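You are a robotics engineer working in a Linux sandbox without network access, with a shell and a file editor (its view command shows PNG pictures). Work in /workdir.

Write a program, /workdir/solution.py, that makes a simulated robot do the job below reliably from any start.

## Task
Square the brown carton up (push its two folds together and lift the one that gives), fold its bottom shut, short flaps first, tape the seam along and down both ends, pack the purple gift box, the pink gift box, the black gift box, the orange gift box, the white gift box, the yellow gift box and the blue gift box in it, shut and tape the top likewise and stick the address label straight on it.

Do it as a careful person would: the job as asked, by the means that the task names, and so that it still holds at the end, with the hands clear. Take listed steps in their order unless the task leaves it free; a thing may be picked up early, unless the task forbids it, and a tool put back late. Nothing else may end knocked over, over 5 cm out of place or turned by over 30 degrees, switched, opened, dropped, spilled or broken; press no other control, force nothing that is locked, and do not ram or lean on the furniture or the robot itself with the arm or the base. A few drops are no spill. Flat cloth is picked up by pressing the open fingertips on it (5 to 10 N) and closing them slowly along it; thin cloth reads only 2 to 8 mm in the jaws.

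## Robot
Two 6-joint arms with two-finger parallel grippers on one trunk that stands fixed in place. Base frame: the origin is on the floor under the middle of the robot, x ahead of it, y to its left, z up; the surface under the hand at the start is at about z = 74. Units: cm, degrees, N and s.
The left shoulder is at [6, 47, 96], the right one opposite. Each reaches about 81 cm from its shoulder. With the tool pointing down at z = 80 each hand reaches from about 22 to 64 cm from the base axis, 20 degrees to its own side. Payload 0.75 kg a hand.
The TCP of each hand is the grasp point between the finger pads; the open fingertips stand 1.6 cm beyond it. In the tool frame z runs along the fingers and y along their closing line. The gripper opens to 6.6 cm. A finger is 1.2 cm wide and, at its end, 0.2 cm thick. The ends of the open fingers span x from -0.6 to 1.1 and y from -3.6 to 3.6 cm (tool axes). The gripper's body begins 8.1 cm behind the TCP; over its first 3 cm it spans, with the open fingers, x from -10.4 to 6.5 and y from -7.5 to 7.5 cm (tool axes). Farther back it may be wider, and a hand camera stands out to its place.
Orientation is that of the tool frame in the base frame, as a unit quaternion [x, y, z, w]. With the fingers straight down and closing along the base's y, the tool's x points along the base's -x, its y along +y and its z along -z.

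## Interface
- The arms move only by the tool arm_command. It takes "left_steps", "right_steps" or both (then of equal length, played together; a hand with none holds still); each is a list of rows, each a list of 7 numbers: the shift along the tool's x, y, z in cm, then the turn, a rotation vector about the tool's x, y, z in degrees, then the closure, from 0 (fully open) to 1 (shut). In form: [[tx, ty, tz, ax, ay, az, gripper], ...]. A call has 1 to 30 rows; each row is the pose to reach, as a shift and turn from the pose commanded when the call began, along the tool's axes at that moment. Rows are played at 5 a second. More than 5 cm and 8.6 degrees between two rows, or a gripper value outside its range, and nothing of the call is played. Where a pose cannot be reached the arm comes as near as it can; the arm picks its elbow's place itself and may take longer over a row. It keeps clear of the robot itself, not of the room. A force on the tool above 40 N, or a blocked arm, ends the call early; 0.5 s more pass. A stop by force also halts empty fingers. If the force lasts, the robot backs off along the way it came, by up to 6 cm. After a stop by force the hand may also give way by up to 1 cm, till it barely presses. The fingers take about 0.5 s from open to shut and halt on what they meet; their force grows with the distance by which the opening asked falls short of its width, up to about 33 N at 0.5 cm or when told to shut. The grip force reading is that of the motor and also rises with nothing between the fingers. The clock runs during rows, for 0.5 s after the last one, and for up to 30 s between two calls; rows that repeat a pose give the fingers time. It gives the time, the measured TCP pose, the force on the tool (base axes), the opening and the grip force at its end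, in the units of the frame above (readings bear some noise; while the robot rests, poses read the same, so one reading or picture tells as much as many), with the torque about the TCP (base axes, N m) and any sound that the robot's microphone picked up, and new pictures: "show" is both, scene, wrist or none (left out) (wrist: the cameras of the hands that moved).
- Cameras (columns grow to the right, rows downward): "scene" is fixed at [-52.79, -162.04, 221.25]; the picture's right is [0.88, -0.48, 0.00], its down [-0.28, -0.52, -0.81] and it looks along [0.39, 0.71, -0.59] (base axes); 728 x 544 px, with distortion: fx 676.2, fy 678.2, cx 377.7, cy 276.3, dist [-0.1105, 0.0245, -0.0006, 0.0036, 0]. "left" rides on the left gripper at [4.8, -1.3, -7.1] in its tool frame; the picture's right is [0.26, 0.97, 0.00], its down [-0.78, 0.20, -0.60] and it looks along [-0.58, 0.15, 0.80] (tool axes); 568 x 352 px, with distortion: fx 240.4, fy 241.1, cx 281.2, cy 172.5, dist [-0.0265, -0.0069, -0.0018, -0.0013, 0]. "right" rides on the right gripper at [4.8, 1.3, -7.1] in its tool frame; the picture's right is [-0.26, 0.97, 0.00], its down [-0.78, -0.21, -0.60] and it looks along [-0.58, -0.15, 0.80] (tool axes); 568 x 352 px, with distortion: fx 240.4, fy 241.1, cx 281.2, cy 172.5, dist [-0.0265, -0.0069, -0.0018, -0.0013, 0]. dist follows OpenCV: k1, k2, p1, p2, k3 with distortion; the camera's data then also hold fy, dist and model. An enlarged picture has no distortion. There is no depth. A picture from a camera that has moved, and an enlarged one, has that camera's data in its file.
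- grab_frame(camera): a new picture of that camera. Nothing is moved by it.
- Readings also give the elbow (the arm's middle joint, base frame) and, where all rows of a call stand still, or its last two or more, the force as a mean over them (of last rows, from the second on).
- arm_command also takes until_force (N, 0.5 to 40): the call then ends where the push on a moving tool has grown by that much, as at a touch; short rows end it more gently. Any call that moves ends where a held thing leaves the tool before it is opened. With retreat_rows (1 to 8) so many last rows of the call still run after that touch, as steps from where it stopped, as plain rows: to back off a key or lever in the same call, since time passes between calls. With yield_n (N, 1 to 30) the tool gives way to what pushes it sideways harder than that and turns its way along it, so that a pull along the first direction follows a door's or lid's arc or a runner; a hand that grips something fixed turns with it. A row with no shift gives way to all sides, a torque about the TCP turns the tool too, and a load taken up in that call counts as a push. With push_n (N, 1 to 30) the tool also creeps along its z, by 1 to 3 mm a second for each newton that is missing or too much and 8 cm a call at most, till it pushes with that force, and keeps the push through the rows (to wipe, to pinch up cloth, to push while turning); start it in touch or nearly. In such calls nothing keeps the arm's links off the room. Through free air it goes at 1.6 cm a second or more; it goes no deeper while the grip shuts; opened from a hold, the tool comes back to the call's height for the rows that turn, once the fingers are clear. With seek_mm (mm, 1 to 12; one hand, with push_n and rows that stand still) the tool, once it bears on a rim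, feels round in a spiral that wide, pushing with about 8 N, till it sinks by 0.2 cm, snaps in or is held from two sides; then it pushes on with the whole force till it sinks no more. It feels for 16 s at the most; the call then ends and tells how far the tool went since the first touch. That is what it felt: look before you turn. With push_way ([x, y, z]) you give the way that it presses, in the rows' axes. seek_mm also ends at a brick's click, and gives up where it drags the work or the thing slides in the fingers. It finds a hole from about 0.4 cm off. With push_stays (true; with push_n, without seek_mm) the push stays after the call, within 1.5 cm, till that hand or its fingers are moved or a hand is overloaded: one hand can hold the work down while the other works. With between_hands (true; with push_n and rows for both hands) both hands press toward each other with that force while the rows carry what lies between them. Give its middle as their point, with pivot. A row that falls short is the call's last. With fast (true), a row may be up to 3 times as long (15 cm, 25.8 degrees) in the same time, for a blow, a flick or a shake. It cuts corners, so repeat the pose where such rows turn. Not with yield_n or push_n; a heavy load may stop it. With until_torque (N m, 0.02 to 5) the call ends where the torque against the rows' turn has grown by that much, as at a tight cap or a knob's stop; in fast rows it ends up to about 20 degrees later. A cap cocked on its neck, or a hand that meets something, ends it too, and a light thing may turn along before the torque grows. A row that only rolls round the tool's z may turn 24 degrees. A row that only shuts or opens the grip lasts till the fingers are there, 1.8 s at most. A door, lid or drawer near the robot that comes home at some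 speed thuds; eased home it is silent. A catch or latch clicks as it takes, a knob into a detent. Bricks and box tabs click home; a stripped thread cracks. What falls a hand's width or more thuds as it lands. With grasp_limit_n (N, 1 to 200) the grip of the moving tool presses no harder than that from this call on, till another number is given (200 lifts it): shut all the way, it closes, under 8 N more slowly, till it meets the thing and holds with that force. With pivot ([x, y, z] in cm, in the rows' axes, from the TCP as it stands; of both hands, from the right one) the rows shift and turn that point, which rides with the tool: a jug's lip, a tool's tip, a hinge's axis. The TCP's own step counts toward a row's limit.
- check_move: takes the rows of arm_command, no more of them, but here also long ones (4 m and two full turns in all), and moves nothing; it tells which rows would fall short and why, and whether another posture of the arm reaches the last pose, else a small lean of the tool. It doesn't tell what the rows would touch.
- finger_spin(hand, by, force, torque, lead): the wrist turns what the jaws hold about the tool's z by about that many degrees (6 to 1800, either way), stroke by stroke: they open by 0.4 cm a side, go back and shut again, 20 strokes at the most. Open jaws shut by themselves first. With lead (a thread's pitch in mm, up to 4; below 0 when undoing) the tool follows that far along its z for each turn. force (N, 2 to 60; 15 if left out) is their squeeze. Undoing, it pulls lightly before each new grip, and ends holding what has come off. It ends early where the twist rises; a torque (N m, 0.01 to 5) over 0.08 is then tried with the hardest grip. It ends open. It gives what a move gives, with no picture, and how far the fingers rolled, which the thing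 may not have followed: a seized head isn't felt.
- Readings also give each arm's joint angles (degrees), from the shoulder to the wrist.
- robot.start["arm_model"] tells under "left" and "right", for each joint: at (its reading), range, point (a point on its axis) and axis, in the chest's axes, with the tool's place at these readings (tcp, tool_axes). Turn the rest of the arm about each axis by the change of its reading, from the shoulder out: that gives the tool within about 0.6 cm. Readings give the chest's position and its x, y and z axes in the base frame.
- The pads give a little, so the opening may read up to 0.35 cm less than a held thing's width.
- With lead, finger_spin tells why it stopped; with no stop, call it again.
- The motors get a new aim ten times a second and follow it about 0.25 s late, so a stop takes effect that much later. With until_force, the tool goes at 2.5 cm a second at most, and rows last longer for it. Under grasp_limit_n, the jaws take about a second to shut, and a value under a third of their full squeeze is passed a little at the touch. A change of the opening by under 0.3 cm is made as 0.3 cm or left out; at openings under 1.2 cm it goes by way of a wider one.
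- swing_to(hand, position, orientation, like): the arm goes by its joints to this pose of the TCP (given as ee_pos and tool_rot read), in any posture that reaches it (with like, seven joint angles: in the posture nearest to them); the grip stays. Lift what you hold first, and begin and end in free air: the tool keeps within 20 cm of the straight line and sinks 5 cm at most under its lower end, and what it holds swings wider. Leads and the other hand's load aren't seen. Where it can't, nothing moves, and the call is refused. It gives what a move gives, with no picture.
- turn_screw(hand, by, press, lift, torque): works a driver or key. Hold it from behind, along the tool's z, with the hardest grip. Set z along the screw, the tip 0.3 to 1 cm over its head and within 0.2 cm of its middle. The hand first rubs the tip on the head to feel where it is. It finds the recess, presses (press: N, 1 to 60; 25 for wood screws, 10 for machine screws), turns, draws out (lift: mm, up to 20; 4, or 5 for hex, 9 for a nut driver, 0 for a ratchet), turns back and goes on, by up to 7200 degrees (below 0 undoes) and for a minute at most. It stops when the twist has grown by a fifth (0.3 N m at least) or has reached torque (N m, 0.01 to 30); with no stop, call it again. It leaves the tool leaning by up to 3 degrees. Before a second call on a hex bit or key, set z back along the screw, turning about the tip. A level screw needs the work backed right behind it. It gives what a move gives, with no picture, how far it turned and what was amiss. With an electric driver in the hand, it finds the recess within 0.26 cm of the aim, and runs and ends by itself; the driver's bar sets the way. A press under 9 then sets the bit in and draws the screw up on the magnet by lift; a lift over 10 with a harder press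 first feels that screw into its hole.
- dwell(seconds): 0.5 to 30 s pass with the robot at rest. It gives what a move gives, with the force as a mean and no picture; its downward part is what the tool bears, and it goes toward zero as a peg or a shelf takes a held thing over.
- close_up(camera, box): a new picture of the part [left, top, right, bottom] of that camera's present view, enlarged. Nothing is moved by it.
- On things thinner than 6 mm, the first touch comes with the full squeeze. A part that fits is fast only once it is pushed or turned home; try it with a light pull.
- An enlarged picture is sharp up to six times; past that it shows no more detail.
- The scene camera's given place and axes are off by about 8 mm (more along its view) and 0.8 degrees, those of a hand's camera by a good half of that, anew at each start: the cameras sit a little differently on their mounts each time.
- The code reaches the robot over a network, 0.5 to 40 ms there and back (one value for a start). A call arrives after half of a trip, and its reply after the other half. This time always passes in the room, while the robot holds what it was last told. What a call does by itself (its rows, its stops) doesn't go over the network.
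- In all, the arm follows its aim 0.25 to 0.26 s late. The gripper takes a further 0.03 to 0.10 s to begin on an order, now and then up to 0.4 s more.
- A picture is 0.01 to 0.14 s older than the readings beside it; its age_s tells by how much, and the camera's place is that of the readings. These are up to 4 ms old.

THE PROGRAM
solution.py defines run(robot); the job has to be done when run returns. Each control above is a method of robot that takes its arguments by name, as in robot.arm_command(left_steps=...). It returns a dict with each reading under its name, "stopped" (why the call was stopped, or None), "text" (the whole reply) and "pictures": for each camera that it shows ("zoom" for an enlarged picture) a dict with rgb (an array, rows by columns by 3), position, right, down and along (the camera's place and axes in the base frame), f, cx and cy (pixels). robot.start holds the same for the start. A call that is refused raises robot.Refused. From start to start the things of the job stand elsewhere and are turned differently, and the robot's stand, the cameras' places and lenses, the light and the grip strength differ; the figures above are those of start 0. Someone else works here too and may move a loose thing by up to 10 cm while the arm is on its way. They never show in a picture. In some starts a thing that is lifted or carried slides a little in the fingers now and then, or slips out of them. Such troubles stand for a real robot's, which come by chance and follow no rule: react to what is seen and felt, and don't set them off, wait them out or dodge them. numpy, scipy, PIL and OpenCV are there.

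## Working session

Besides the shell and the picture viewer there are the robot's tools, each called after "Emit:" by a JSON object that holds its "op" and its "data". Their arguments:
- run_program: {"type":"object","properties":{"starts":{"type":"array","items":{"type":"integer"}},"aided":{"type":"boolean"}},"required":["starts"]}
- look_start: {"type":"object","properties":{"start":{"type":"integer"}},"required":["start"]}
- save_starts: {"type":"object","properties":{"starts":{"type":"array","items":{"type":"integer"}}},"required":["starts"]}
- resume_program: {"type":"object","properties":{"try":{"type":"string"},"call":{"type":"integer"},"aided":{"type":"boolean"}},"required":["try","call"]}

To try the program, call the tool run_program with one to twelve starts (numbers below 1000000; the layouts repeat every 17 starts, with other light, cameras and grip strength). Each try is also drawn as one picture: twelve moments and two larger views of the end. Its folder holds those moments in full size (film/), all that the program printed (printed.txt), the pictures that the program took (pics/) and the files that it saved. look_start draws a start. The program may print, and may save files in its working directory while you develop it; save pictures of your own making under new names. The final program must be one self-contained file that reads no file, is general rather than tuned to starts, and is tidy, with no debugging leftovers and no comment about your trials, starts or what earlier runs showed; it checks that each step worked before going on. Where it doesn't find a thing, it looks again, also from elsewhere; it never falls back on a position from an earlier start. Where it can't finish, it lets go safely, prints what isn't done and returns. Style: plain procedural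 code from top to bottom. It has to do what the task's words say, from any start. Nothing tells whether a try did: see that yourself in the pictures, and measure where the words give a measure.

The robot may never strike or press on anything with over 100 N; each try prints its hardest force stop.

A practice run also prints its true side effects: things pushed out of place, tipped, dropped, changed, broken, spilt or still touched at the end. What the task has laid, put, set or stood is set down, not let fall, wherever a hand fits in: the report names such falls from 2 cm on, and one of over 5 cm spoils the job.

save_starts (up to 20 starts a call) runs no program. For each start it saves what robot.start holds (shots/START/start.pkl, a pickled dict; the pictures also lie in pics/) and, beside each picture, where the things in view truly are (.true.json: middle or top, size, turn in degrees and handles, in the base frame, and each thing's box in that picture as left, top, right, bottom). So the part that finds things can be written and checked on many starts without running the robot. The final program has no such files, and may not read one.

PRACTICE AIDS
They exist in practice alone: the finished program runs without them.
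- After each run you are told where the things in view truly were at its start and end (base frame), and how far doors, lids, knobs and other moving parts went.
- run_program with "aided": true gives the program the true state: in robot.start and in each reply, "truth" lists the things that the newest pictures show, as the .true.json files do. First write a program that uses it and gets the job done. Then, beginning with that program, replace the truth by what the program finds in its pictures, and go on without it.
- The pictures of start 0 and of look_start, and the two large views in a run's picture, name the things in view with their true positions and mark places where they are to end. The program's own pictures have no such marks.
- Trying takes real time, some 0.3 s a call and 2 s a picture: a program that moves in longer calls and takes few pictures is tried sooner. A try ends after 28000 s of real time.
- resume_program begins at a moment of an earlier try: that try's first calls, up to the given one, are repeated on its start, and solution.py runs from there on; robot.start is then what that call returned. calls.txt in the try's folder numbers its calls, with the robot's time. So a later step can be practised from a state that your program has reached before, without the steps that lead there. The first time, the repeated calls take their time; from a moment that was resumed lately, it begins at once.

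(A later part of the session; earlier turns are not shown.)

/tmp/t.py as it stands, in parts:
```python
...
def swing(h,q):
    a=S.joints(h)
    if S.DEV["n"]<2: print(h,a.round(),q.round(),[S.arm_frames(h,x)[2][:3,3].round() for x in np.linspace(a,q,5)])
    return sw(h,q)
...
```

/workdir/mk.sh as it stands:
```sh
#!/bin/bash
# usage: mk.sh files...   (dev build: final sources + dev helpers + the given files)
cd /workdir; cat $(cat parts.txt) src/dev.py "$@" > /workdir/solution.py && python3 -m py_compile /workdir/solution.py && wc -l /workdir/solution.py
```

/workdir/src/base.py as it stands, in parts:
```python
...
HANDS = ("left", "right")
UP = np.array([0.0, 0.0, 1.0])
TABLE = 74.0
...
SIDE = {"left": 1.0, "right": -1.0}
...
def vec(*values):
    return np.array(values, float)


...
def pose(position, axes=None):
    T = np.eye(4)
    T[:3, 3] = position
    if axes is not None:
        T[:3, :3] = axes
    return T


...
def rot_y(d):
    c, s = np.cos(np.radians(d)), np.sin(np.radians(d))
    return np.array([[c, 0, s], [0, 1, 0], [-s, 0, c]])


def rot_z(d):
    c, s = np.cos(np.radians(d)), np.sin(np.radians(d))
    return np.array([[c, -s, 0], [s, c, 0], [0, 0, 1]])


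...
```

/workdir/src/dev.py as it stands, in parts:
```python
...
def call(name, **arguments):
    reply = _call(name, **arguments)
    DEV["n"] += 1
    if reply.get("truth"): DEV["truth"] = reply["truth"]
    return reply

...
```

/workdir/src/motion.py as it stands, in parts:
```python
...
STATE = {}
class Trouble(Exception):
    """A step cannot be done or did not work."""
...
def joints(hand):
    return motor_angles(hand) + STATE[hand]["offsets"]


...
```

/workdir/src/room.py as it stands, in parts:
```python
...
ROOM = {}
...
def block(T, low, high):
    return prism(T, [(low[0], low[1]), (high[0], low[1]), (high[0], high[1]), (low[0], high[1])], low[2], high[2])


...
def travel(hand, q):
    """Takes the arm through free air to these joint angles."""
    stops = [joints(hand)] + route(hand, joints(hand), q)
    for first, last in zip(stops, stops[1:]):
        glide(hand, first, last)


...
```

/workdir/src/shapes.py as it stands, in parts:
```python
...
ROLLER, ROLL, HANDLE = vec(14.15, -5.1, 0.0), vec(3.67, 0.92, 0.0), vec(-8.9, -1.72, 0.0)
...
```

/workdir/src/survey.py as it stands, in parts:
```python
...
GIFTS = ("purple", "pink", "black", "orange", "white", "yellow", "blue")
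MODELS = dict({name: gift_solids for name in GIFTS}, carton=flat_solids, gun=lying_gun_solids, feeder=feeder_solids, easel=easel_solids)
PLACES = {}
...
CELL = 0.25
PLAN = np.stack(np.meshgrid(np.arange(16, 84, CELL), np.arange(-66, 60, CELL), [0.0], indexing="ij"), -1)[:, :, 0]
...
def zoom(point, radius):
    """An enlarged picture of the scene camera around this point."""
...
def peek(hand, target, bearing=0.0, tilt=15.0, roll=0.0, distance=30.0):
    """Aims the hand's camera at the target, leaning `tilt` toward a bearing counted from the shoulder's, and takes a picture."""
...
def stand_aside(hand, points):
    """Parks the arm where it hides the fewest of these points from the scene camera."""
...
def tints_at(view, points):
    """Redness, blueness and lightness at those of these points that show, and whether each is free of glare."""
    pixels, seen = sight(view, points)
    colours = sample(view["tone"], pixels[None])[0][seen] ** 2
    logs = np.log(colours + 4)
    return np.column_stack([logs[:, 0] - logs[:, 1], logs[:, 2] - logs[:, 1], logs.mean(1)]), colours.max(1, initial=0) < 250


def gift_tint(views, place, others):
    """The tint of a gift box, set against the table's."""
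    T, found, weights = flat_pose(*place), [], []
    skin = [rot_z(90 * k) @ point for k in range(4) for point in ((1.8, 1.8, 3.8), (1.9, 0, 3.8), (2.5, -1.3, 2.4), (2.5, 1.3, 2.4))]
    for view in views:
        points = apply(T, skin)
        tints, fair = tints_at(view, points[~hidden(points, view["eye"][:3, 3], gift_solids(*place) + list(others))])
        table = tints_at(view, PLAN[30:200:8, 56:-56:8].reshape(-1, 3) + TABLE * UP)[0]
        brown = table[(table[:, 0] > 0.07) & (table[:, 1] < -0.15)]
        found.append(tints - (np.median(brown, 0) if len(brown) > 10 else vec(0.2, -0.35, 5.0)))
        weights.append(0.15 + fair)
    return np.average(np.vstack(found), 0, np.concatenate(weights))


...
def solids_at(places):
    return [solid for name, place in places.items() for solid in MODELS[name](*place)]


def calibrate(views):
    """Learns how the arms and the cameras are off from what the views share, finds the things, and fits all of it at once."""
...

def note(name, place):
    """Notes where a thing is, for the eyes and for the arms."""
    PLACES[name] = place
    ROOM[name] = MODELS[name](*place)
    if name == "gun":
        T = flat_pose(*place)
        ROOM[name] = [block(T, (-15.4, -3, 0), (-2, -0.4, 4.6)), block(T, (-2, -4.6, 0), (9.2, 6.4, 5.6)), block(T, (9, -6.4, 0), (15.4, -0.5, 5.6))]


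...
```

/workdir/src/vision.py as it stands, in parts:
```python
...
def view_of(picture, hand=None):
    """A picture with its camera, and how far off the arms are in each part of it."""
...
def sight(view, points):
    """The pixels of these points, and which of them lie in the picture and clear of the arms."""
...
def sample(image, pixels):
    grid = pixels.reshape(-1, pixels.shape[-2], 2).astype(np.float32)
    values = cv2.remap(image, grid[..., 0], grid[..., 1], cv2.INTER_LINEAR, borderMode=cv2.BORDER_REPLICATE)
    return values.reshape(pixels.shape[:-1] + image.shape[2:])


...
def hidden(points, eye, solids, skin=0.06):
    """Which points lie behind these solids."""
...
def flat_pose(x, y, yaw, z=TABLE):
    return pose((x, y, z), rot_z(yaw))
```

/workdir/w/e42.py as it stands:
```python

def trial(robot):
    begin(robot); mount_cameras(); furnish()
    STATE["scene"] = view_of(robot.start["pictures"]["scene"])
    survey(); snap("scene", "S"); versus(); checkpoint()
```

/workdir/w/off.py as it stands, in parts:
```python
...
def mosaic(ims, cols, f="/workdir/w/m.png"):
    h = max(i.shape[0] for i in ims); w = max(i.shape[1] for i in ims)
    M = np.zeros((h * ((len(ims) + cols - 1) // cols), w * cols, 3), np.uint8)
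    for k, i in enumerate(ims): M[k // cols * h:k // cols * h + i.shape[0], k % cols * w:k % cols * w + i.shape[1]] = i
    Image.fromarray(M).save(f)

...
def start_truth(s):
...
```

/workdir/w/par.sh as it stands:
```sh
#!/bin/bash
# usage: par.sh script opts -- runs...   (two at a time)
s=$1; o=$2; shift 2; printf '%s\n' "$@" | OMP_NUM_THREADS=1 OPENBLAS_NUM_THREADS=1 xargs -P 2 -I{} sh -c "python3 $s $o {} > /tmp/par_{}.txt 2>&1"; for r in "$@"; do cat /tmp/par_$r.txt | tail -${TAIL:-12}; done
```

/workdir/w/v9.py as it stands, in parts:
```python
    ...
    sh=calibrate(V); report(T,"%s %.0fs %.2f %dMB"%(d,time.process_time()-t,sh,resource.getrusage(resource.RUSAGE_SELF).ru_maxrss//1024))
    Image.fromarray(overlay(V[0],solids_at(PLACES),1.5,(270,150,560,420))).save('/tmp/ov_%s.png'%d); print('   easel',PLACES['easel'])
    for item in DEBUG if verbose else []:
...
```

View /workdir/w/m.png

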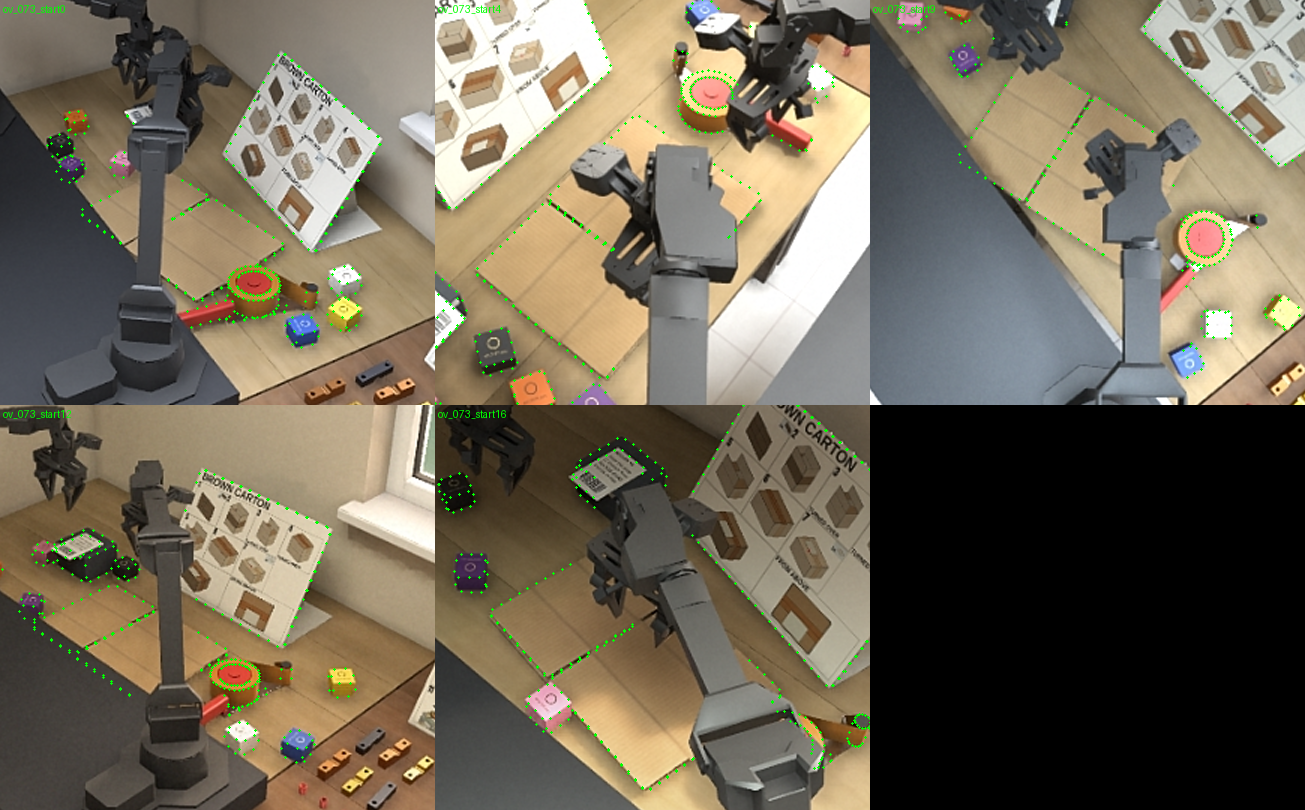

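```bash
cd /workdir; for f in fl gun e9 e20 e22 e23; do echo "## $f"; cat w/$f.py | grep -v '^$'; done
```

```text
## fl
def choose(hand, ways, enough=20):
    """The first of these ways that the arm follows with room to spare, else the best; with its first posture."""
    best = None, None, -3.0
    for way in ways:
        q, margin = best_posture(hand, way)
        if margin > best[2]:
            best = way, q, margin
        if margin >= enough:
            break
    if best[0] is None:
        raise Trouble("the %s hand cannot reach" % hand)
    print("   choose", hand, best[1].round(), round(best[2]))
    return best[:2]
def flap_tips(hinge, n, angles_, r):
    return [hinge + r * (UP * np.cos(a) + n * np.sin(a)) + 0.5 * (UP * np.sin(a) - n * np.cos(a)) for a in np.radians(angles_)]
def carton_now():
    c = truth("brown carton"); v = heading(c["yaw"] + 90)
    return vec(*c["centre"][:2], 92.9) + 8.6 * v, heading(c["yaw"] + 180), v
## gun
ROLLER = vec(14.15, -5.1, 0.0)
GRIP = vec(-7.5, -1.69, 0.0)
def gun_in_tool(droop, pivot=(0, 0, -0.3), along=GRIP[0]):
    return pose(pivot, rot_y(droop) @ np.diag([-1.0, 1.0, -1.0])) @ pose(-vec(along, GRIP[1], 0))
def gun_pose(roller, d, psi):
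    """Gun pose with the roller's centre there, travelling along d, the handle psi degrees over d."""
    x = -(d * np.cos(np.radians(psi)) + UP * np.sin(np.radians(psi)))
    z = np.cross(UP, d)
    return put(ROLLER, roller, np.column_stack([x, np.cross(z, x), z]))
def gun(tag, X=None, radius=22, cams=()):
    dzoom(apply(at("right"), (0, 0, 6)) if X is None else X, radius)
    for cam in (None,) + tuple(cams):
        if cam: snap(cam)
        g = truth("red tape gun")
        extra = [x for x in things() if "tape" in x["name"] and "gun" not in x["name"]]
        if extra: print(extra)
        if g:
            I = inv(at("right")); c = apply(I, g["centre"]); hd = apply(I, g["handles"][0])
            print("   ", tag, DEV["n"], cam, "tilt", g.get("tilt"), "yaw", g["yaw"], "centre", g["centre"], "handle", g["handles"][0], "in tool", c.round(1), hd.round(1), "droop", round(np.degrees(np.arctan2(c[2] - hd[2], hd[0] - c[0]))), "w", opening("right"))
## e9
def run(robot):
    e = resume(robot, 19, 14); o, u, v, z = e["o"], e["u"], e["v"], e["z"]
    P = lambda a, b, c: o + a * u + b * v + c * UP
    R = lambda a, c, t=12: put((0.25, -3.3, 1.6), P(a, -1, c), tool_axes(lean(u, t), u))
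    move(right=R(-30.3, 0.7), cm=0.5); move(right=R(-28.3, 0.7), cm=0.5)
    move(right=R(-24.4, 0.7), cm=0.7); show("right"); show("left")
    def arc(th):
        c = vec(-10.6 - 17 * np.cos(np.radians(th)), 0.3 + 17 * np.sin(np.radians(th)))
        d = unit(vec(13.4, 0.3) - c)
        c = c + d * np.interp(th, [2, 30, 60, 120], [3.2, 2.6, 1.6, 1.2])
        return R(c[0], c[1], np.interp(th, [20, 120], [12, 45]))
    for a0, a1 in ((2, 30), (30, 60), (60, 90), (90, 105), (105, 120)):
        move(right=[arc(a) for a in np.linspace(a0, a1, 8)[1:]]); show("right"); show("left"); angles(P(0, 0, 8), 24)
        checkpoint(o=o, u=u, v=v)
    move(right=sh("right", -u * 4 + UP * 1)); move(right=sh("right", -u * 10 + UP * 4)); angles(P(0, 0, 8), 24)
    note(robot.dwell(seconds=10)); angles(P(0, 0, 8), 24)
    checkpoint(o=o, u=u, v=v)
    quiet()
## e20
def flap_tips(hinge, n, angles_, r):
    return [hinge + r * (UP * np.cos(a) + n * np.sin(a)) + 0.5 * (UP * np.sin(a) - n * np.cos(a)) for a in np.radians(angles_)]
def trial(robot):
    resume(robot, 35, 55)
    mid = vec(39.15, -5.3, 92.4); u = heading(85); v = heading(-5)
    A = np.arange(-20, 171, 10)
    ways = {}
    for h in HANDS:
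        s = SIDE[h]; n = -s * u
        R0 = tool_axes(-UP, turn(UP, 45 * s) @ u)
        W = [put(TIP, p, turn(np.cross(n, UP), np.interp(a, [0, 90, 165], [30, 20, -12])) @ R0) for a, p in zip(A, flap_tips(mid - 12.1 * n, n, A, 6.0))]
        ways[h] = W
        print(h, best_posture(h, [goal(h)] + W), W[0][:3, 2], W[0][:3, 0])
    L, R = ways["left"], ways["right"]
    move(left=shifted(L[0], 8 * UP), right=shifted(R[0], 8 * UP))
    for a, b in ((0, 12), (12, 15), (15, 17), (17, 19), (19, 20)):
        move(left=L[a:b], right=R[a:b], cm=1.0); show("left"); show("right"); angles(mid, 22)
    checkpoint()
    move(left=L[10:][::-1] + [shifted(L[10], UP * 10 + u * 5)], right=R[10:][::-1] + [shifted(R[10], UP * 10 - u * 5)]); angles(mid, 22)
    call("dwell", seconds=10); angles(mid, 22)
    checkpoint()
## e22
def trial(robot):
    resume(robot, 37, 70)
    mid = vec(38.8, -5.5, 92.9); u = heading(85); v = heading(-5)
    C0 = pose(mid, rot_z(85)); C1 = pose(vec(37, -5, 92.9), rot_z(135))
    def pinch(roll):
        G = pose(mid - 8.6 * v + 6.5 * UP, tool_axes(lean(u, 35), roll * v))
        return [shifted(G, 7 * UP), G] + [blend(C0, C1, t) @ inv(C0) @ G for t in (0.33, 0.66, 1)]
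    way, q = choose("right", [pinch(r) for r in (1, -1)])
    move(left=shifted(goal("left"), u * 12))
    STATE["right"]["grip"] = 0.0
    swing("right", way[0], q); move(right=way[1]); fingers("right", 1, 5); move(right=way[2:], cm=1.5, degrees=3); fingers("right", 0.5)
    move(right=shifted(way[-1], 8 * UP)); fingers("right", 1); angles(mid, 22)
    mid, u, v = carton_now()
    checkpoint()
    ways = {}
    A = np.arange(-20, 111, 10)
    for h in HANDS:
        s = SIDE[h]; n = -s * v
        toward = np.sign((SHOULDER[h] - mid) @ u) * u
        def fold(side, roll):
            R = tool_axes(unit(lean(n, 33) - toward * np.tan(np.radians(side))), turn(UP, roll) @ u)
            W = [put(TIP, p, R) for p in flap_tips(mid - 8.55 * n, n, A, 6.0)]
            return [shifted(W[0], UP * 6)] + W
        ways[h], q = choose(h, [fold(side, roll) for side in (0, 15, 25) for roll in (0, 180)])
        swing(h, ways[h][0], q)
    L, R = ways["left"], ways["right"]
    for a, b in ((1, 6), (6, 10), (10, 13), (13, 15)):
        move(left=L[a:b], right=R[a:b], cm=1.0); show("left"); show("right"); angles(mid, 22)
    checkpoint()
    move(left=shifted(L[12], UP * 10 + v * 3), right=shifted(R[12], UP * 10 - v * 3)); angles(mid, 22)
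    checkpoint()
## e23
def trial(robot):
    resume(robot, 42, 89)
    mid = vec(37.1, -5.3, 92.9); u = heading(131); v = heading(41)
    tip = apply(goal("right"), TIP)
    Rr = turn(u, -22) @ goal("right")[:3, :3]
    if Rr[2, 2] < goal("right")[2, 2]: Rr = turn(u, 22) @ goal("right")[:3, :3]
    move(right=put(TIP, vec(*tip[:2], 92.0), Rr), left=shifted(goal("left"), UP * 11 + v * 5)); angles(mid, 22)
    g = np.radians(38); w = u * np.sin(g) + v * np.cos(g); c = u * np.cos(g) - v * np.sin(g)
    def hold(roll):
        R = tool_axes(lean(-w, 48), roll * c)
        W = [put(TIP, p + 3.45 * c, R) for p in flap_tips(mid + 8.55 * v - 6.5 * u, -v, np.arange(25, 96, 10), 6.6)]
        return [shifted(W[0], 3 * UP + 2 * w)] + W + [shifted(W[-1], -1.0 * UP)]
    way, q = choose("left", [hold(r) for r in (1,)])
    STATE["left"]["grip"] = 0.0
    move(left=way[:2]); move(left=way[2:], cm=1); show("left"); angles(mid, 22)
    move(right=shifted(goal("right"), UP * 12 - v * 8)); show("left"); angles(mid, 22)
    dzoom(vec(46, -33, 76), 18); g = truth("red tape gun") or dict(centre=(46.2, -33.2, 76.7), yaw=-3); print(g)
    G = pose(vec(*g["centre"][:2], 76.7), rot_z(g["yaw"]))
    T = G @ inv(gun_in_tool(0))
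    STATE["right"]["grip"] = 0.0
    swing("right", shifted(T, UP * 22)); move(right=shifted(T, UP * 4)); move(right=T, cm=1); fingers("right", 1, 5, grasp_limit_n=200); show("right"); gun("gripped")
    checkpoint(G=G)
    move(right=shifted(T, UP * 27), cm=2); gun("lifted")
    STATE["right"]["load"] = (vec(0, 1, 8), 4.5 * UP)
    M = inv(gun_in_tool(135))
    A = gun_pose(vec(40, -30, 82), -u, 90) @ M
    move(right=A); show("right"); gun("turned")
    checkpoint(G=G)
    fingers("right", 1, 8, grasp_limit_n=10); gun("loose"); fingers("right", 1, 6, grasp_limit_n=200); gun("firm"); snap("right")
    checkpoint(G=G)
```

```bash
cd /workdir; for f in e26 e28 e30 e31 e34 e39; do echo "## $f"; cat w/$f.py | grep -v '^$'; done; tail -25 w/t14.py
```

```text
## e26
def trial(robot):
    resume(robot, 46, 124)
    mid = vec(36.5, -5.0, 92.9); u = heading(130); v = heading(40)
    K = pose((4.96, 2.19, 8.01), Rotation.from_matrix([[0.697, -0.034, -0.716], [0.025, 0.999, -0.023], [0.717, -0.001, 0.697]]).as_matrix()); M = inv(K); RP = apply(K, ROLLER)
    STATE["right"]["load"] = (apply(K, (2, 0, 0)), 2.5 * UP)
    P = lambda a, c, psi, b=-0.4: gun_pose(mid + a * u + b * v + c * UP, -u, psi) @ M
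    def look(tag):
        r = apply(at("right"), RP) - mid
        print(DEV["n"], tag, "roller", np.array([r @ u, r @ v, r[2]]).round(1), "lag", lag("right", RP).round(1), "F", np.round(STATE["reply"]["right_wrist_force"]), "w", opening("right"))
        gun(tag, mid + (r @ u) * u, 13)
    move(right=P(8.0, -4.5, 88), cm=0.7); look("press")
    move(right=P(8.0, -1, 88), cm=0.7); look("up")
    move(right=[P(9.5, 0.5, 84), P(11, 1.3, 78), P(10.5, 1.0, 72), P(9.5, -1.0, 68), P(9, -2.0, 65)], cm=0.7); look("over")
    move(right=[P(7, -2.0, 65)], cm=0.7); look("along")
    checkpoint()
    move(right=P(7, 4, 70), cm=0.7); look("lift")
    move(right=[P(7, 5, 75, -8), P(-10, 5, 75, -14)]); look("away"); angles(mid + 8 * u, 10)
## e28
def trial(robot):
    resume(robot, 47, 132)
    mid = vec(36.5, -5.0, 92.9); u = heading(130); v = heading(40)
    K = pose((4.96, 2.19, 8.01), Rotation.from_matrix([[0.697, -0.034, -0.716], [0.025, 0.999, -0.023], [0.717, -0.001, 0.697]]).as_matrix()); M = inv(K); RP = apply(K, ROLLER)
    P = lambda a, c, psi, b=-0.4: gun_pose(mid + a * u + b * v + c * UP, -u, psi) @ M
    def look(tag):
        r = apply(at("right"), RP) - mid
        print(DEV["n"], tag, "roller", np.array([r @ u, r @ v, r[2]]).round(1), "F", np.round(STATE["reply"]["right_wrist_force"]), "w", opening("right"))
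    move(right=[P(11.5, -1, 70), P(12.5, 2, 70), P(10.5, 2, 68), P(10, 0, 68)], cm=1); look("top")
    L = goal("left")
    move(left=[shifted(L, 4 * UP), shifted(L, 4 * UP + 7 * v + 3 * u)]); fingers("left", 1); move(left=shifted(L, 0.5 * UP + 6.5 * v + 3 * u), cm=1); show("left")
    angles(mid, 16)
    checkpoint()
    for a, c in ((7, 1.5), (3, 1.0), (-1, 0.5), (-5, 0.0), (-9, -0.5), (-11, -1.0)):
        move(right=[P(a + 3, c, 62), P(a, c, 62)], cm=1); look("at %s" % c); gun("", mid, 16)
    checkpoint()
## e30
def trial(robot):
    resume(robot, 49, 149)
    mid = vec(36.5, -5.0, 92.9); u = heading(130); v = heading(40)
    K = pose((4.96, 2.19, 8.01), Rotation.from_matrix([[0.697, -0.034, -0.716], [0.025, 0.999, -0.023], [0.717, -0.001, 0.697]]).as_matrix()); M = inv(K); RP = apply(K, ROLLER)
    P = lambda a, c, psi, b=-0.4: gun_pose(mid + a * u + b * v + c * UP, -u, psi) @ M
    def look(tag):
        r = apply(at("right"), RP) - mid
        print(DEV["n"], tag, "roller", np.array([r @ u, r @ v, r[2]]).round(1), "F", np.round(STATE["reply"]["right_wrist_force"]), "w", opening("right"), joints("right").round())
        dzoom(mid - 13 * u - 2 * UP, 7)
    move(right=[P(-13, -0.3, 50), P(-15, 0, 40), P(-15, -1.5, 30), P(-12.5, -1.5, 25)], cm=0.7, degrees=4)
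    for a, c, psi in ((-11, -1.5, 25), (-10, -1.5, 25), (-10, -3, 25), (-10, -4.5, 25), (-10, -6, 25), (-15, -6, 25), (-20, -5, 45)):
        move(right=P(a, c, psi), cm=0.7, degrees=4); look("%s %s %s" % (a, c, psi))
    checkpoint()
    move(left=shifted(goal("left"), 10 * UP))
    for R in (tool_axes(lean(-u, 50), -v), tool_axes(lean(-u, 50), v)):
        T = pose(mid + 24 * u + 6 * UP, R); q, m = best_posture("left", [T]); print(q, m)
        if m > 0: break
    STATE["left"]["grip"] = 0.0
    swing("left", T, q); fingers("left", 0); snap("left")
## e31
def trial(robot):
    resume(robot, 54, 165)
    mid = vec(36.5, -5.0, 92.9); u = heading(130); v = heading(40)
    K = pose((4.96, 2.19, 8.01), Rotation.from_matrix([[0.697, -0.034, -0.716], [0.025, 0.999, -0.023], [0.717, -0.001, 0.697]]).as_matrix()); M = inv(K); RP = apply(K, ROLLER)
    P = lambda a, c, psi, b=-0.4: gun_pose(mid + a * u + b * v + c * UP, -u, psi) @ M
    def look(tag):
        r = apply(at("right"), RP) - mid
        print(DEV["n"], tag, "roller", np.array([r @ u, r @ v, r[2]]).round(1), "F", np.round(STATE["reply"]["right_wrist_force"]), "w", opening("right"), joints("right").round())
        dzoom(mid - 15 * u - 3 * UP, 9)
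    for part in (((-15, -0.5, 25), (-10.5, -0.5, 25), (-10.5, -5, 25), (-15.5, -5, 25)), ((-15.5, -5, 60),), ((-15, -8, 60),), ((-12.5, -8, 60),), ((-17, -6, 45),), ((-20, -5, 45),), ((-22, -5, 45),), ((-24, -5, 45),), ((-26, -5, 45),)):
        move(right=[P(*p) for p in part], cm=0.7, degrees=4); look(str(part[-1]))
    checkpoint()
## e34
def trial(robot):
    resume(robot, 55, 183)
    G = pose(vec(46.2, -33.2, 76.9), rot_z(-3))
    move(right=shifted(goal("right"), UP * 8)); 
    move(right=shifted(gun_grip(G, 70, 135), 6 * UP)); gun("over")
    move(right=[gun_grip(G, p, np.interp(p, [0, 70], [20, 135])) for p in (70, 60, 50, 40)], cm=1.5); gun("half")
    STATE["right"]["load"] = None
    move(right=[gun_grip(G, p, np.interp(p, [0, 70], [20, 135])) for p in (30, 20, 10, 0)], cm=1.5); gun("down")
    fingers("right", 0.0, 4); move(right=shifted(goal("right"), 15 * UP)); gun("free")
    checkpoint()
    g = truth("red tape gun"); G = pose(vec(*g["centre"][:2], 76.9), rot_z(g["yaw"]))
    T = gun_grip(G, 0, 20)
    move(right=shifted(T, 4 * UP)); move(right=T, cm=1); fingers("right", 1, 5); gun("gripped", cams=["right"])
    move(right=[gun_grip(G, p, np.interp(p, [0, 90], [20, 135])) for p in range(0, 91, 10)], cm=1.5); gun("raised")
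    move(right=shifted(goal("right"), 4 * UP)); gun("lifted")
    move(right=pose(goal("right")[:3, 3], turn(goal("right")[:3, 1], -15) @ goal("right")[:3, :3])); gun("tilted", cams=["right"])
    checkpoint()
## e39
def arc(C, n, angles_, r, along=0.0, side=1):
    """Tip places on a flap; n inward (carton axes); side=+1 pushes from outside, -1 from inside."""
    half, z = (12.15, 4.7) if n[0] else (8.7, 5.05)
    hinge = apply(C, vec(0, 0, z) - half * n + along * np.abs(n[[1, 0, 2]])); n = C[:3, :3] @ n
    return [hinge + r * (UP * np.cos(a) + n * np.sin(a)) + 0.5 * side * (UP * np.sin(a) - n * np.cos(a)) for a in np.radians(angles_)]
def trial(robot):
    resume(robot, 66, 226)
    C = pose((35.1, -2.9, 79.23), rot_z(-56)); X, Y = vec(1, 0, 0), vec(0, 1, 0); x, y = C[:3, 0], C[:3, 1]
    W = {}
    A = np.arange(25, -86, -10)
    for h in HANDS:
        s = SIDE[h]
        def way(flip):
            w = [put(TIP, p, tool_axes(unit(lean(-s * y, 8) + 0.2 * x * (h == "left")), flip * x)) for p in arc(C, -s * Y, A, 6.5, -3.0, -1)]
            return [shifted(w[0], 7 * UP)] + w
        W[h], q = choose(h, [way(1), way(-1)]); STATE[h]["grip"] = 1.0
    for h in HANDS:
        W[h] = [shifted(T, 0) for T in W[h]]
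    move(left=shifted(goal("left"), 8 * UP + 12 * y))
    # one after the other into the opening
    for h in HANDS:
        q = best_posture(h, W[h])[0]; swing(h, shifted(W[h][3], 7 * UP), q)
    L, R = W["left"], W["right"]
    move(left=L[2:], right=R[2:], cm=1.0); show("left"); show("right"); angles(C[:3, 3], 28)
    move(left=shifted(L[-1], 16 * UP), right=shifted(R[-1], 16 * UP)); angles(C[:3, 3], 28)
    checkpoint()
    A = np.arange(-20, 171, 10)
    for h in HANDS:
        s = SIDE[h]; n = s * x
        R0 = tool_axes(-UP, turn(UP, 45 * s) @ -x)
        w = [put(TIP, p, turn(np.cross(n, UP), np.interp(a, [0, 90, 165], [30, 20, -12 if h == "right" else 20])) @ R0) for a, p in zip(A, arc(C, s * X, np.minimum(A, 170 if h == "right" else 100), 6.0 if h == "right" else 5.0, 4.0))]
        W[h], q = choose(h, [[shifted(w[0], 8 * UP)] + w]); swing(h, W[h][0], q)
    L, R = W["left"], W["right"]
    move(left=L[1:], right=R[1:], cm=1.0); show("left"); show("right"); angles(C[:3, 3], 28); call("dwell", seconds=10)
    move(right=R[11:][::-1] + [shifted(R[11], UP * 12 + x * 5)]); angles(C[:3, 3], 28)
    checkpoint()
    A = np.arange(-70, 101, 10)
    def way(flip):
        w = [put(TIP, p, tool_axes(lean(y, 46), flip * x)) for p in arc(C, Y, A, 6.5, -1.0)]
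        return [shifted(w[0], -5 * y + 10 * UP), shifted(w[0], -5 * y)] + w
    R, q = choose("right", [way(-1), way(1)]); swing("right", shifted(R[0], 6 * UP), q)
    for a, b in ((0, 8), (8, 13), (13, 20)):
        move(right=R[a:b], cm=1.2); show("right"); angles(C[:3, 3], 28)
    checkpoint()
exec(open("/workdir/w/off.py").read())
D = true_scene(14)
ims = []
def K_of(x): return pose(x[:3], rot_y(x[3]) @ np.diag([-1.0, 1.0, -1.0]) @ from_rotvec([x[4], 0, x[5]])) @ pose((7.5, 1.72, 0))
for f in ("043_*/r111", "044_*/r117", "045_*/r131"):
    p = load("runs/%s.pkl" % f); v = view_of(p); T = p["tools"]["right"]
    best = None
    for d in (110, 120, 130, 140):
      for z in (-0.5, 0.7):
        x, e, s = fit_edges([v], lambda x: (gun_solids(T @ K_of(x)), [v["eye"]]), [0, 0, z, d, 0, 0], [1, .3, 1, 10, 2, 2], (24, 16, 10, 6, 4, 3, 2))
        if best is None or s > best[2]: best = x, e, s
    x, e, s = best; print(f, x, e, s, "roller in tool", apply(K_of(x), ROLLER), "centre", K_of(x)[:3, 3])
    ims.append(overlay(v, gun_solids(T @ K_of(x)), 1.25))
for f in ("045_*/z130",):
    p = load("runs/%s.pkl" % f); v = view_of(p); T = p["tools"]["right"]; v["eye"] = D @ v["eye"]
    ims.append(overlay(v, gun_solids(T @ K_of(x)), 0.9))
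mosaic(ims, 2)
print("truth - read", vec(30.4, 2.6, 112.6) - (T @ K_of(x))[:3, 3])
G = T @ K_of(x)
y, e, s = fit_edges([v], lambda y: (gun_solids(pose(G[:3, 3] + y[:3], from_rotvec(y[3:]) @ G[:3, :3]))[1:4], [v["eye"]]), np.r_[vec(30.4, 2.6, 112.6) - G[:3, 3], 0, 0, 0], [.1, .1, .1, 2, 2, 2], (30, 20, 12, 6, 4, 3), others=gun_solids(G)[4:])
G2 = pose(G[:3, 3] + y[:3], from_rotvec(y[3:]) @ G[:3, :3]); print(y, e, s, apply(G2, ROLLER) - apply(G, ROLLER), apply(inv(T), apply(G2, ROLLER)), (inv(T) @ G2).round(3).tolist())
mosaic([overlay(v, gun_solids(G2), 0.8)], 1)
```

```bash
cd /workdir; python3 - <<'E'
s = open("/workdir/src/survey.py").read()
a = s.index("def note")
s = s[:a] + '''def front_edge(views):
    """How far ahead of the robot the table's top begins."""
    rows = PLAN[:90:2, 160:-160:8] + TABLE * UP
    brown = [np.concatenate([is_brown(tints_at(view, row[~hidden(row, view["eye"][:3, 3], ROOM["stand"] + solids_at(PLACES))])[0])
                             for view in views]) for row in rows]
    balance = np.cumsum([0.0] + [0.5 - row.mean() if len(row) else 0.0 for row in brown])
    return rows[0, 0, 0] + 2 * CELL * balance.argmax()


def note(name, place):
    """Notes where a thing is, for the eyes and for the arms."""
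    PLACES[name] = place
    ROOM[name], T = MODELS[name](*place), flat_pose(*place[:3])
    if name == "gun":
        ROOM[name] = [block(T, (-15.4, -3, 0), (-2, -0.4, 4.6)), block(T, (9, -6.4, 0), (15.4, -0.5, 5.6))]
        ROOM[name] += [block(T @ pose(ROLL, rot_z(30 * k)), (-5.3, -1.5, 0), (5.3, 1.5, 5.4)) for k in range(6)]
    if name == "easel":
        ROOM[name].append(block(T, (7, -21, 0), (15, 21, 13)))


def survey():
    """Looks at the table from many sides, finds everything and learns how the arms and cameras are off."""
    ROOM["unseen"] = [block(np.eye(4), (10, -90, 70), (90, 60, TABLE + 8)), block(pose((57, 0, TABLE), rot_y(26)), (0, -38, 0), (20, 28, 32))]
    for hand in HANDS:
        stand_aside(hand, PLAN[28:228:16, 46:-30:16].reshape(-1, 3) + TABLE * UP)
    views = [view_of(call("grab_frame", camera="scene")["pictures"]["scene"])]
    views += [zoom(vec(x, y, TABLE + 2), 23) for x, y in ((42, 35), (42, 0), (50, -38))]
    styles = ((0, 5, 0), (0, 25, -60), (70, 35, 70), (150, 25, 100), (-60, 30, 20), (-70, 30, -100), (0, 25, 0), (100, 35, -70))
    spots = dict(left=((30, 36), (50, 42), (36, 28), (42, 32), (52, 18), (40, 10), (38, 0), (34, 14)),
                 right=((32, -46), (62, -42), (44, -42), (48, -46), (56, -18), (42, -14), (38, -4), (36, -20)))
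    for hand in HANDS:
        park = joints(hand)
        views += [peek(hand, vec(*spot_, TABLE + 2), *style) for spot_, style in zip(spots[hand], styles)]
        travel(hand, park)
    for more in ((), ((64, 40), (70, -42), (26, 20), (26, -30)), ((70, 25), (56, -55), (40, 50), (28, -2), (56, 5))):
        for hand in HANDS:
            park = joints(hand)
            views += [peek(hand, vec(x, y, TABLE + 2), tilt=25) for x, y in more if y * SIDE[hand] > 0]
            travel(hand, park) if more else None
        if calibrate(views) > 0.4 and len(PLACES) == len(MODELS):
            break
    else:
        raise Trouble("could not make out the %s" % (", ".join(name for name in MODELS if name not in PLACES) or "table"))
    del ROOM["unseen"]
    STATE["edge"] = front_edge(views)
    for name, place in PLACES.items():
        note(name, place)
    for hand in HANDS:
        swing(hand, joints(hand))
'''
s = s.replace('''        brown = table[(table[:, 0] > 0.07) & (table[:, 1] < -0.15)]
''', '''        brown = table[is_brown(table)]
''').replace('''def gift_tint(''', '''def is_brown(tints):
    return (tints[:, 0] > 0.03) & (tints[:, 1] < -0.12)


def gift_tint(''')
s = s.replace('''    pixels, seen = sight(view, points)
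    colours = sample(view["tone"], pixels[None])[0][seen] ** 2
''', '''    pixels, seen = sight(view, points)
    colours = view["tone"][pixels[seen, 1].round().astype(int), pixels[seen, 0].round().astype(int)] ** 2
''')
open("/workdir/src/survey.py", "w").write(s)
s = open("/workdir/w/v9.py").read()
s = s.replace("print('   easel',PLACES['easel'])", "print('   edge',front_edge(V), 'flat', PLACES['carton'])")
open("/workdir/w/v9.py", "w").write(s)
E
w/par.sh w/v9.py -q 073_start{0,4,9,12,16}
cat > w/lay.py <<'E'
exec(open("/workdir/w/off.py").read())
RGB=dict(purple=(150,60,200),pink=(255,150,200),black=(0,0,0),orange=(255,130,0),white=(255,255,255),yellow=(255,240,0),blue=(40,90,255),carton=(160,120,60),gun=(220,30,30),feeder=(60,70,80))
ims=[]; k=2.7
for s in range(17):
    T=start_truth(s); im=np.full((int(66*k),int(122*k),3),200,np.uint8); P=lambda p:np.round(np.column_stack([(58-p[:,1])*k,(80-p[:,0])*k])).astype(np.int32)
    for n in ["carton","gun","feeder"]+list(GIFTS):
        if n in T:
            for sd in MODELS[n](*T[n]): cv2.fillPoly(im,[P(sd[1])],RGB[n])
    cv2.polylines(im,[P(block(flat_pose(37,-4,-50),(-12.15,-8.7,0),(12.15,8.7,1))[0])],True,(0,130,0),1)
    cv2.putText(im,"%d %s"%(s,",".join(n for n in RGB if n not in T)),(3,12),0,0.45,(0,0,0)); im[:,-1]=0; im[-1]=0; ims.append(im)
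mosaic(ims,4)
E
python3 w/lay.py
```

```text
073_start0 12s 0.75 262MB
   edge 16.0 flat [ 34.34   2.48 -76.83]
073_start4 13s 0.78 263MB
   edge 29.5 flat [ 49.71   2.61 -90.02]
073_start9 12s 0.80 263MB white:[-0.8 -0.5 -0.3] yellow:[-0.9 -0.5 -0.8] blue:[-0.9 -0.5 -0.3]
   edge 19.5 flat [ 31.21   3.06 -70.43]
073_start12 12s 0.75 263MB
   edge 16.0 flat [ 34.51   7.61 -89.97]
073_start16 12s 0.76 263MB purple:[ 0.7 -0.2 -0.7] black:[ 1.  -0.1 -1. ] orange:[ 0.8 -0.2 -0.2] white:[ 0.5 -0.6 -0.3] carton:[ 0.7 -0.2 -0.6] feeder:[ 1.  -0.3 -0.1]
   edge 23.0 flat [ 42.42  13.75 -99.64]
```

View /workdir/w/m.png

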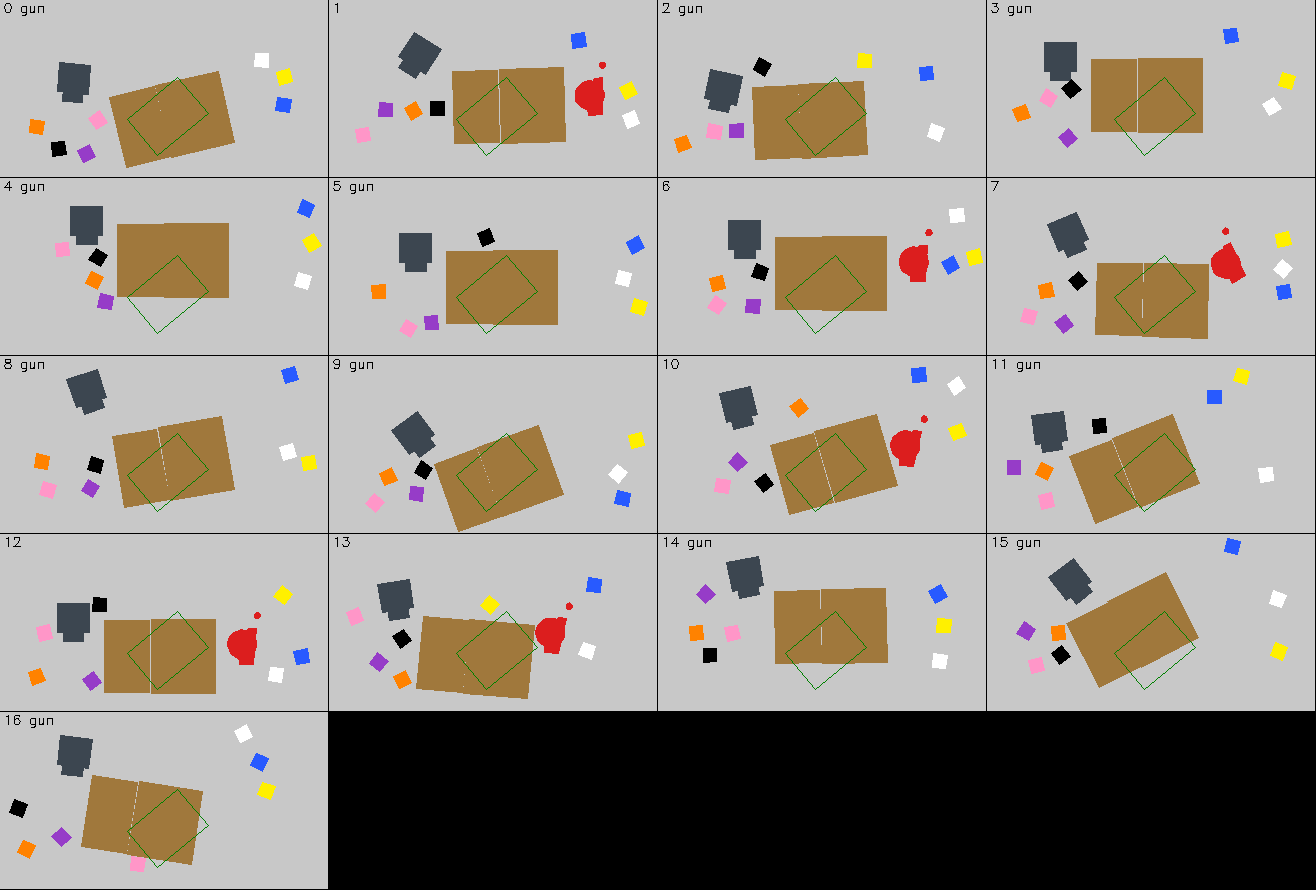

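```bash
cd /workdir; ./mk.sh w/e42.py; rm -rf runs/00* runs/01[0-8]* 2>/dev/null; ls runs | head -3
```

```text
1148 /workdir/solution.py
019_start14
020_start14
021_start14
```

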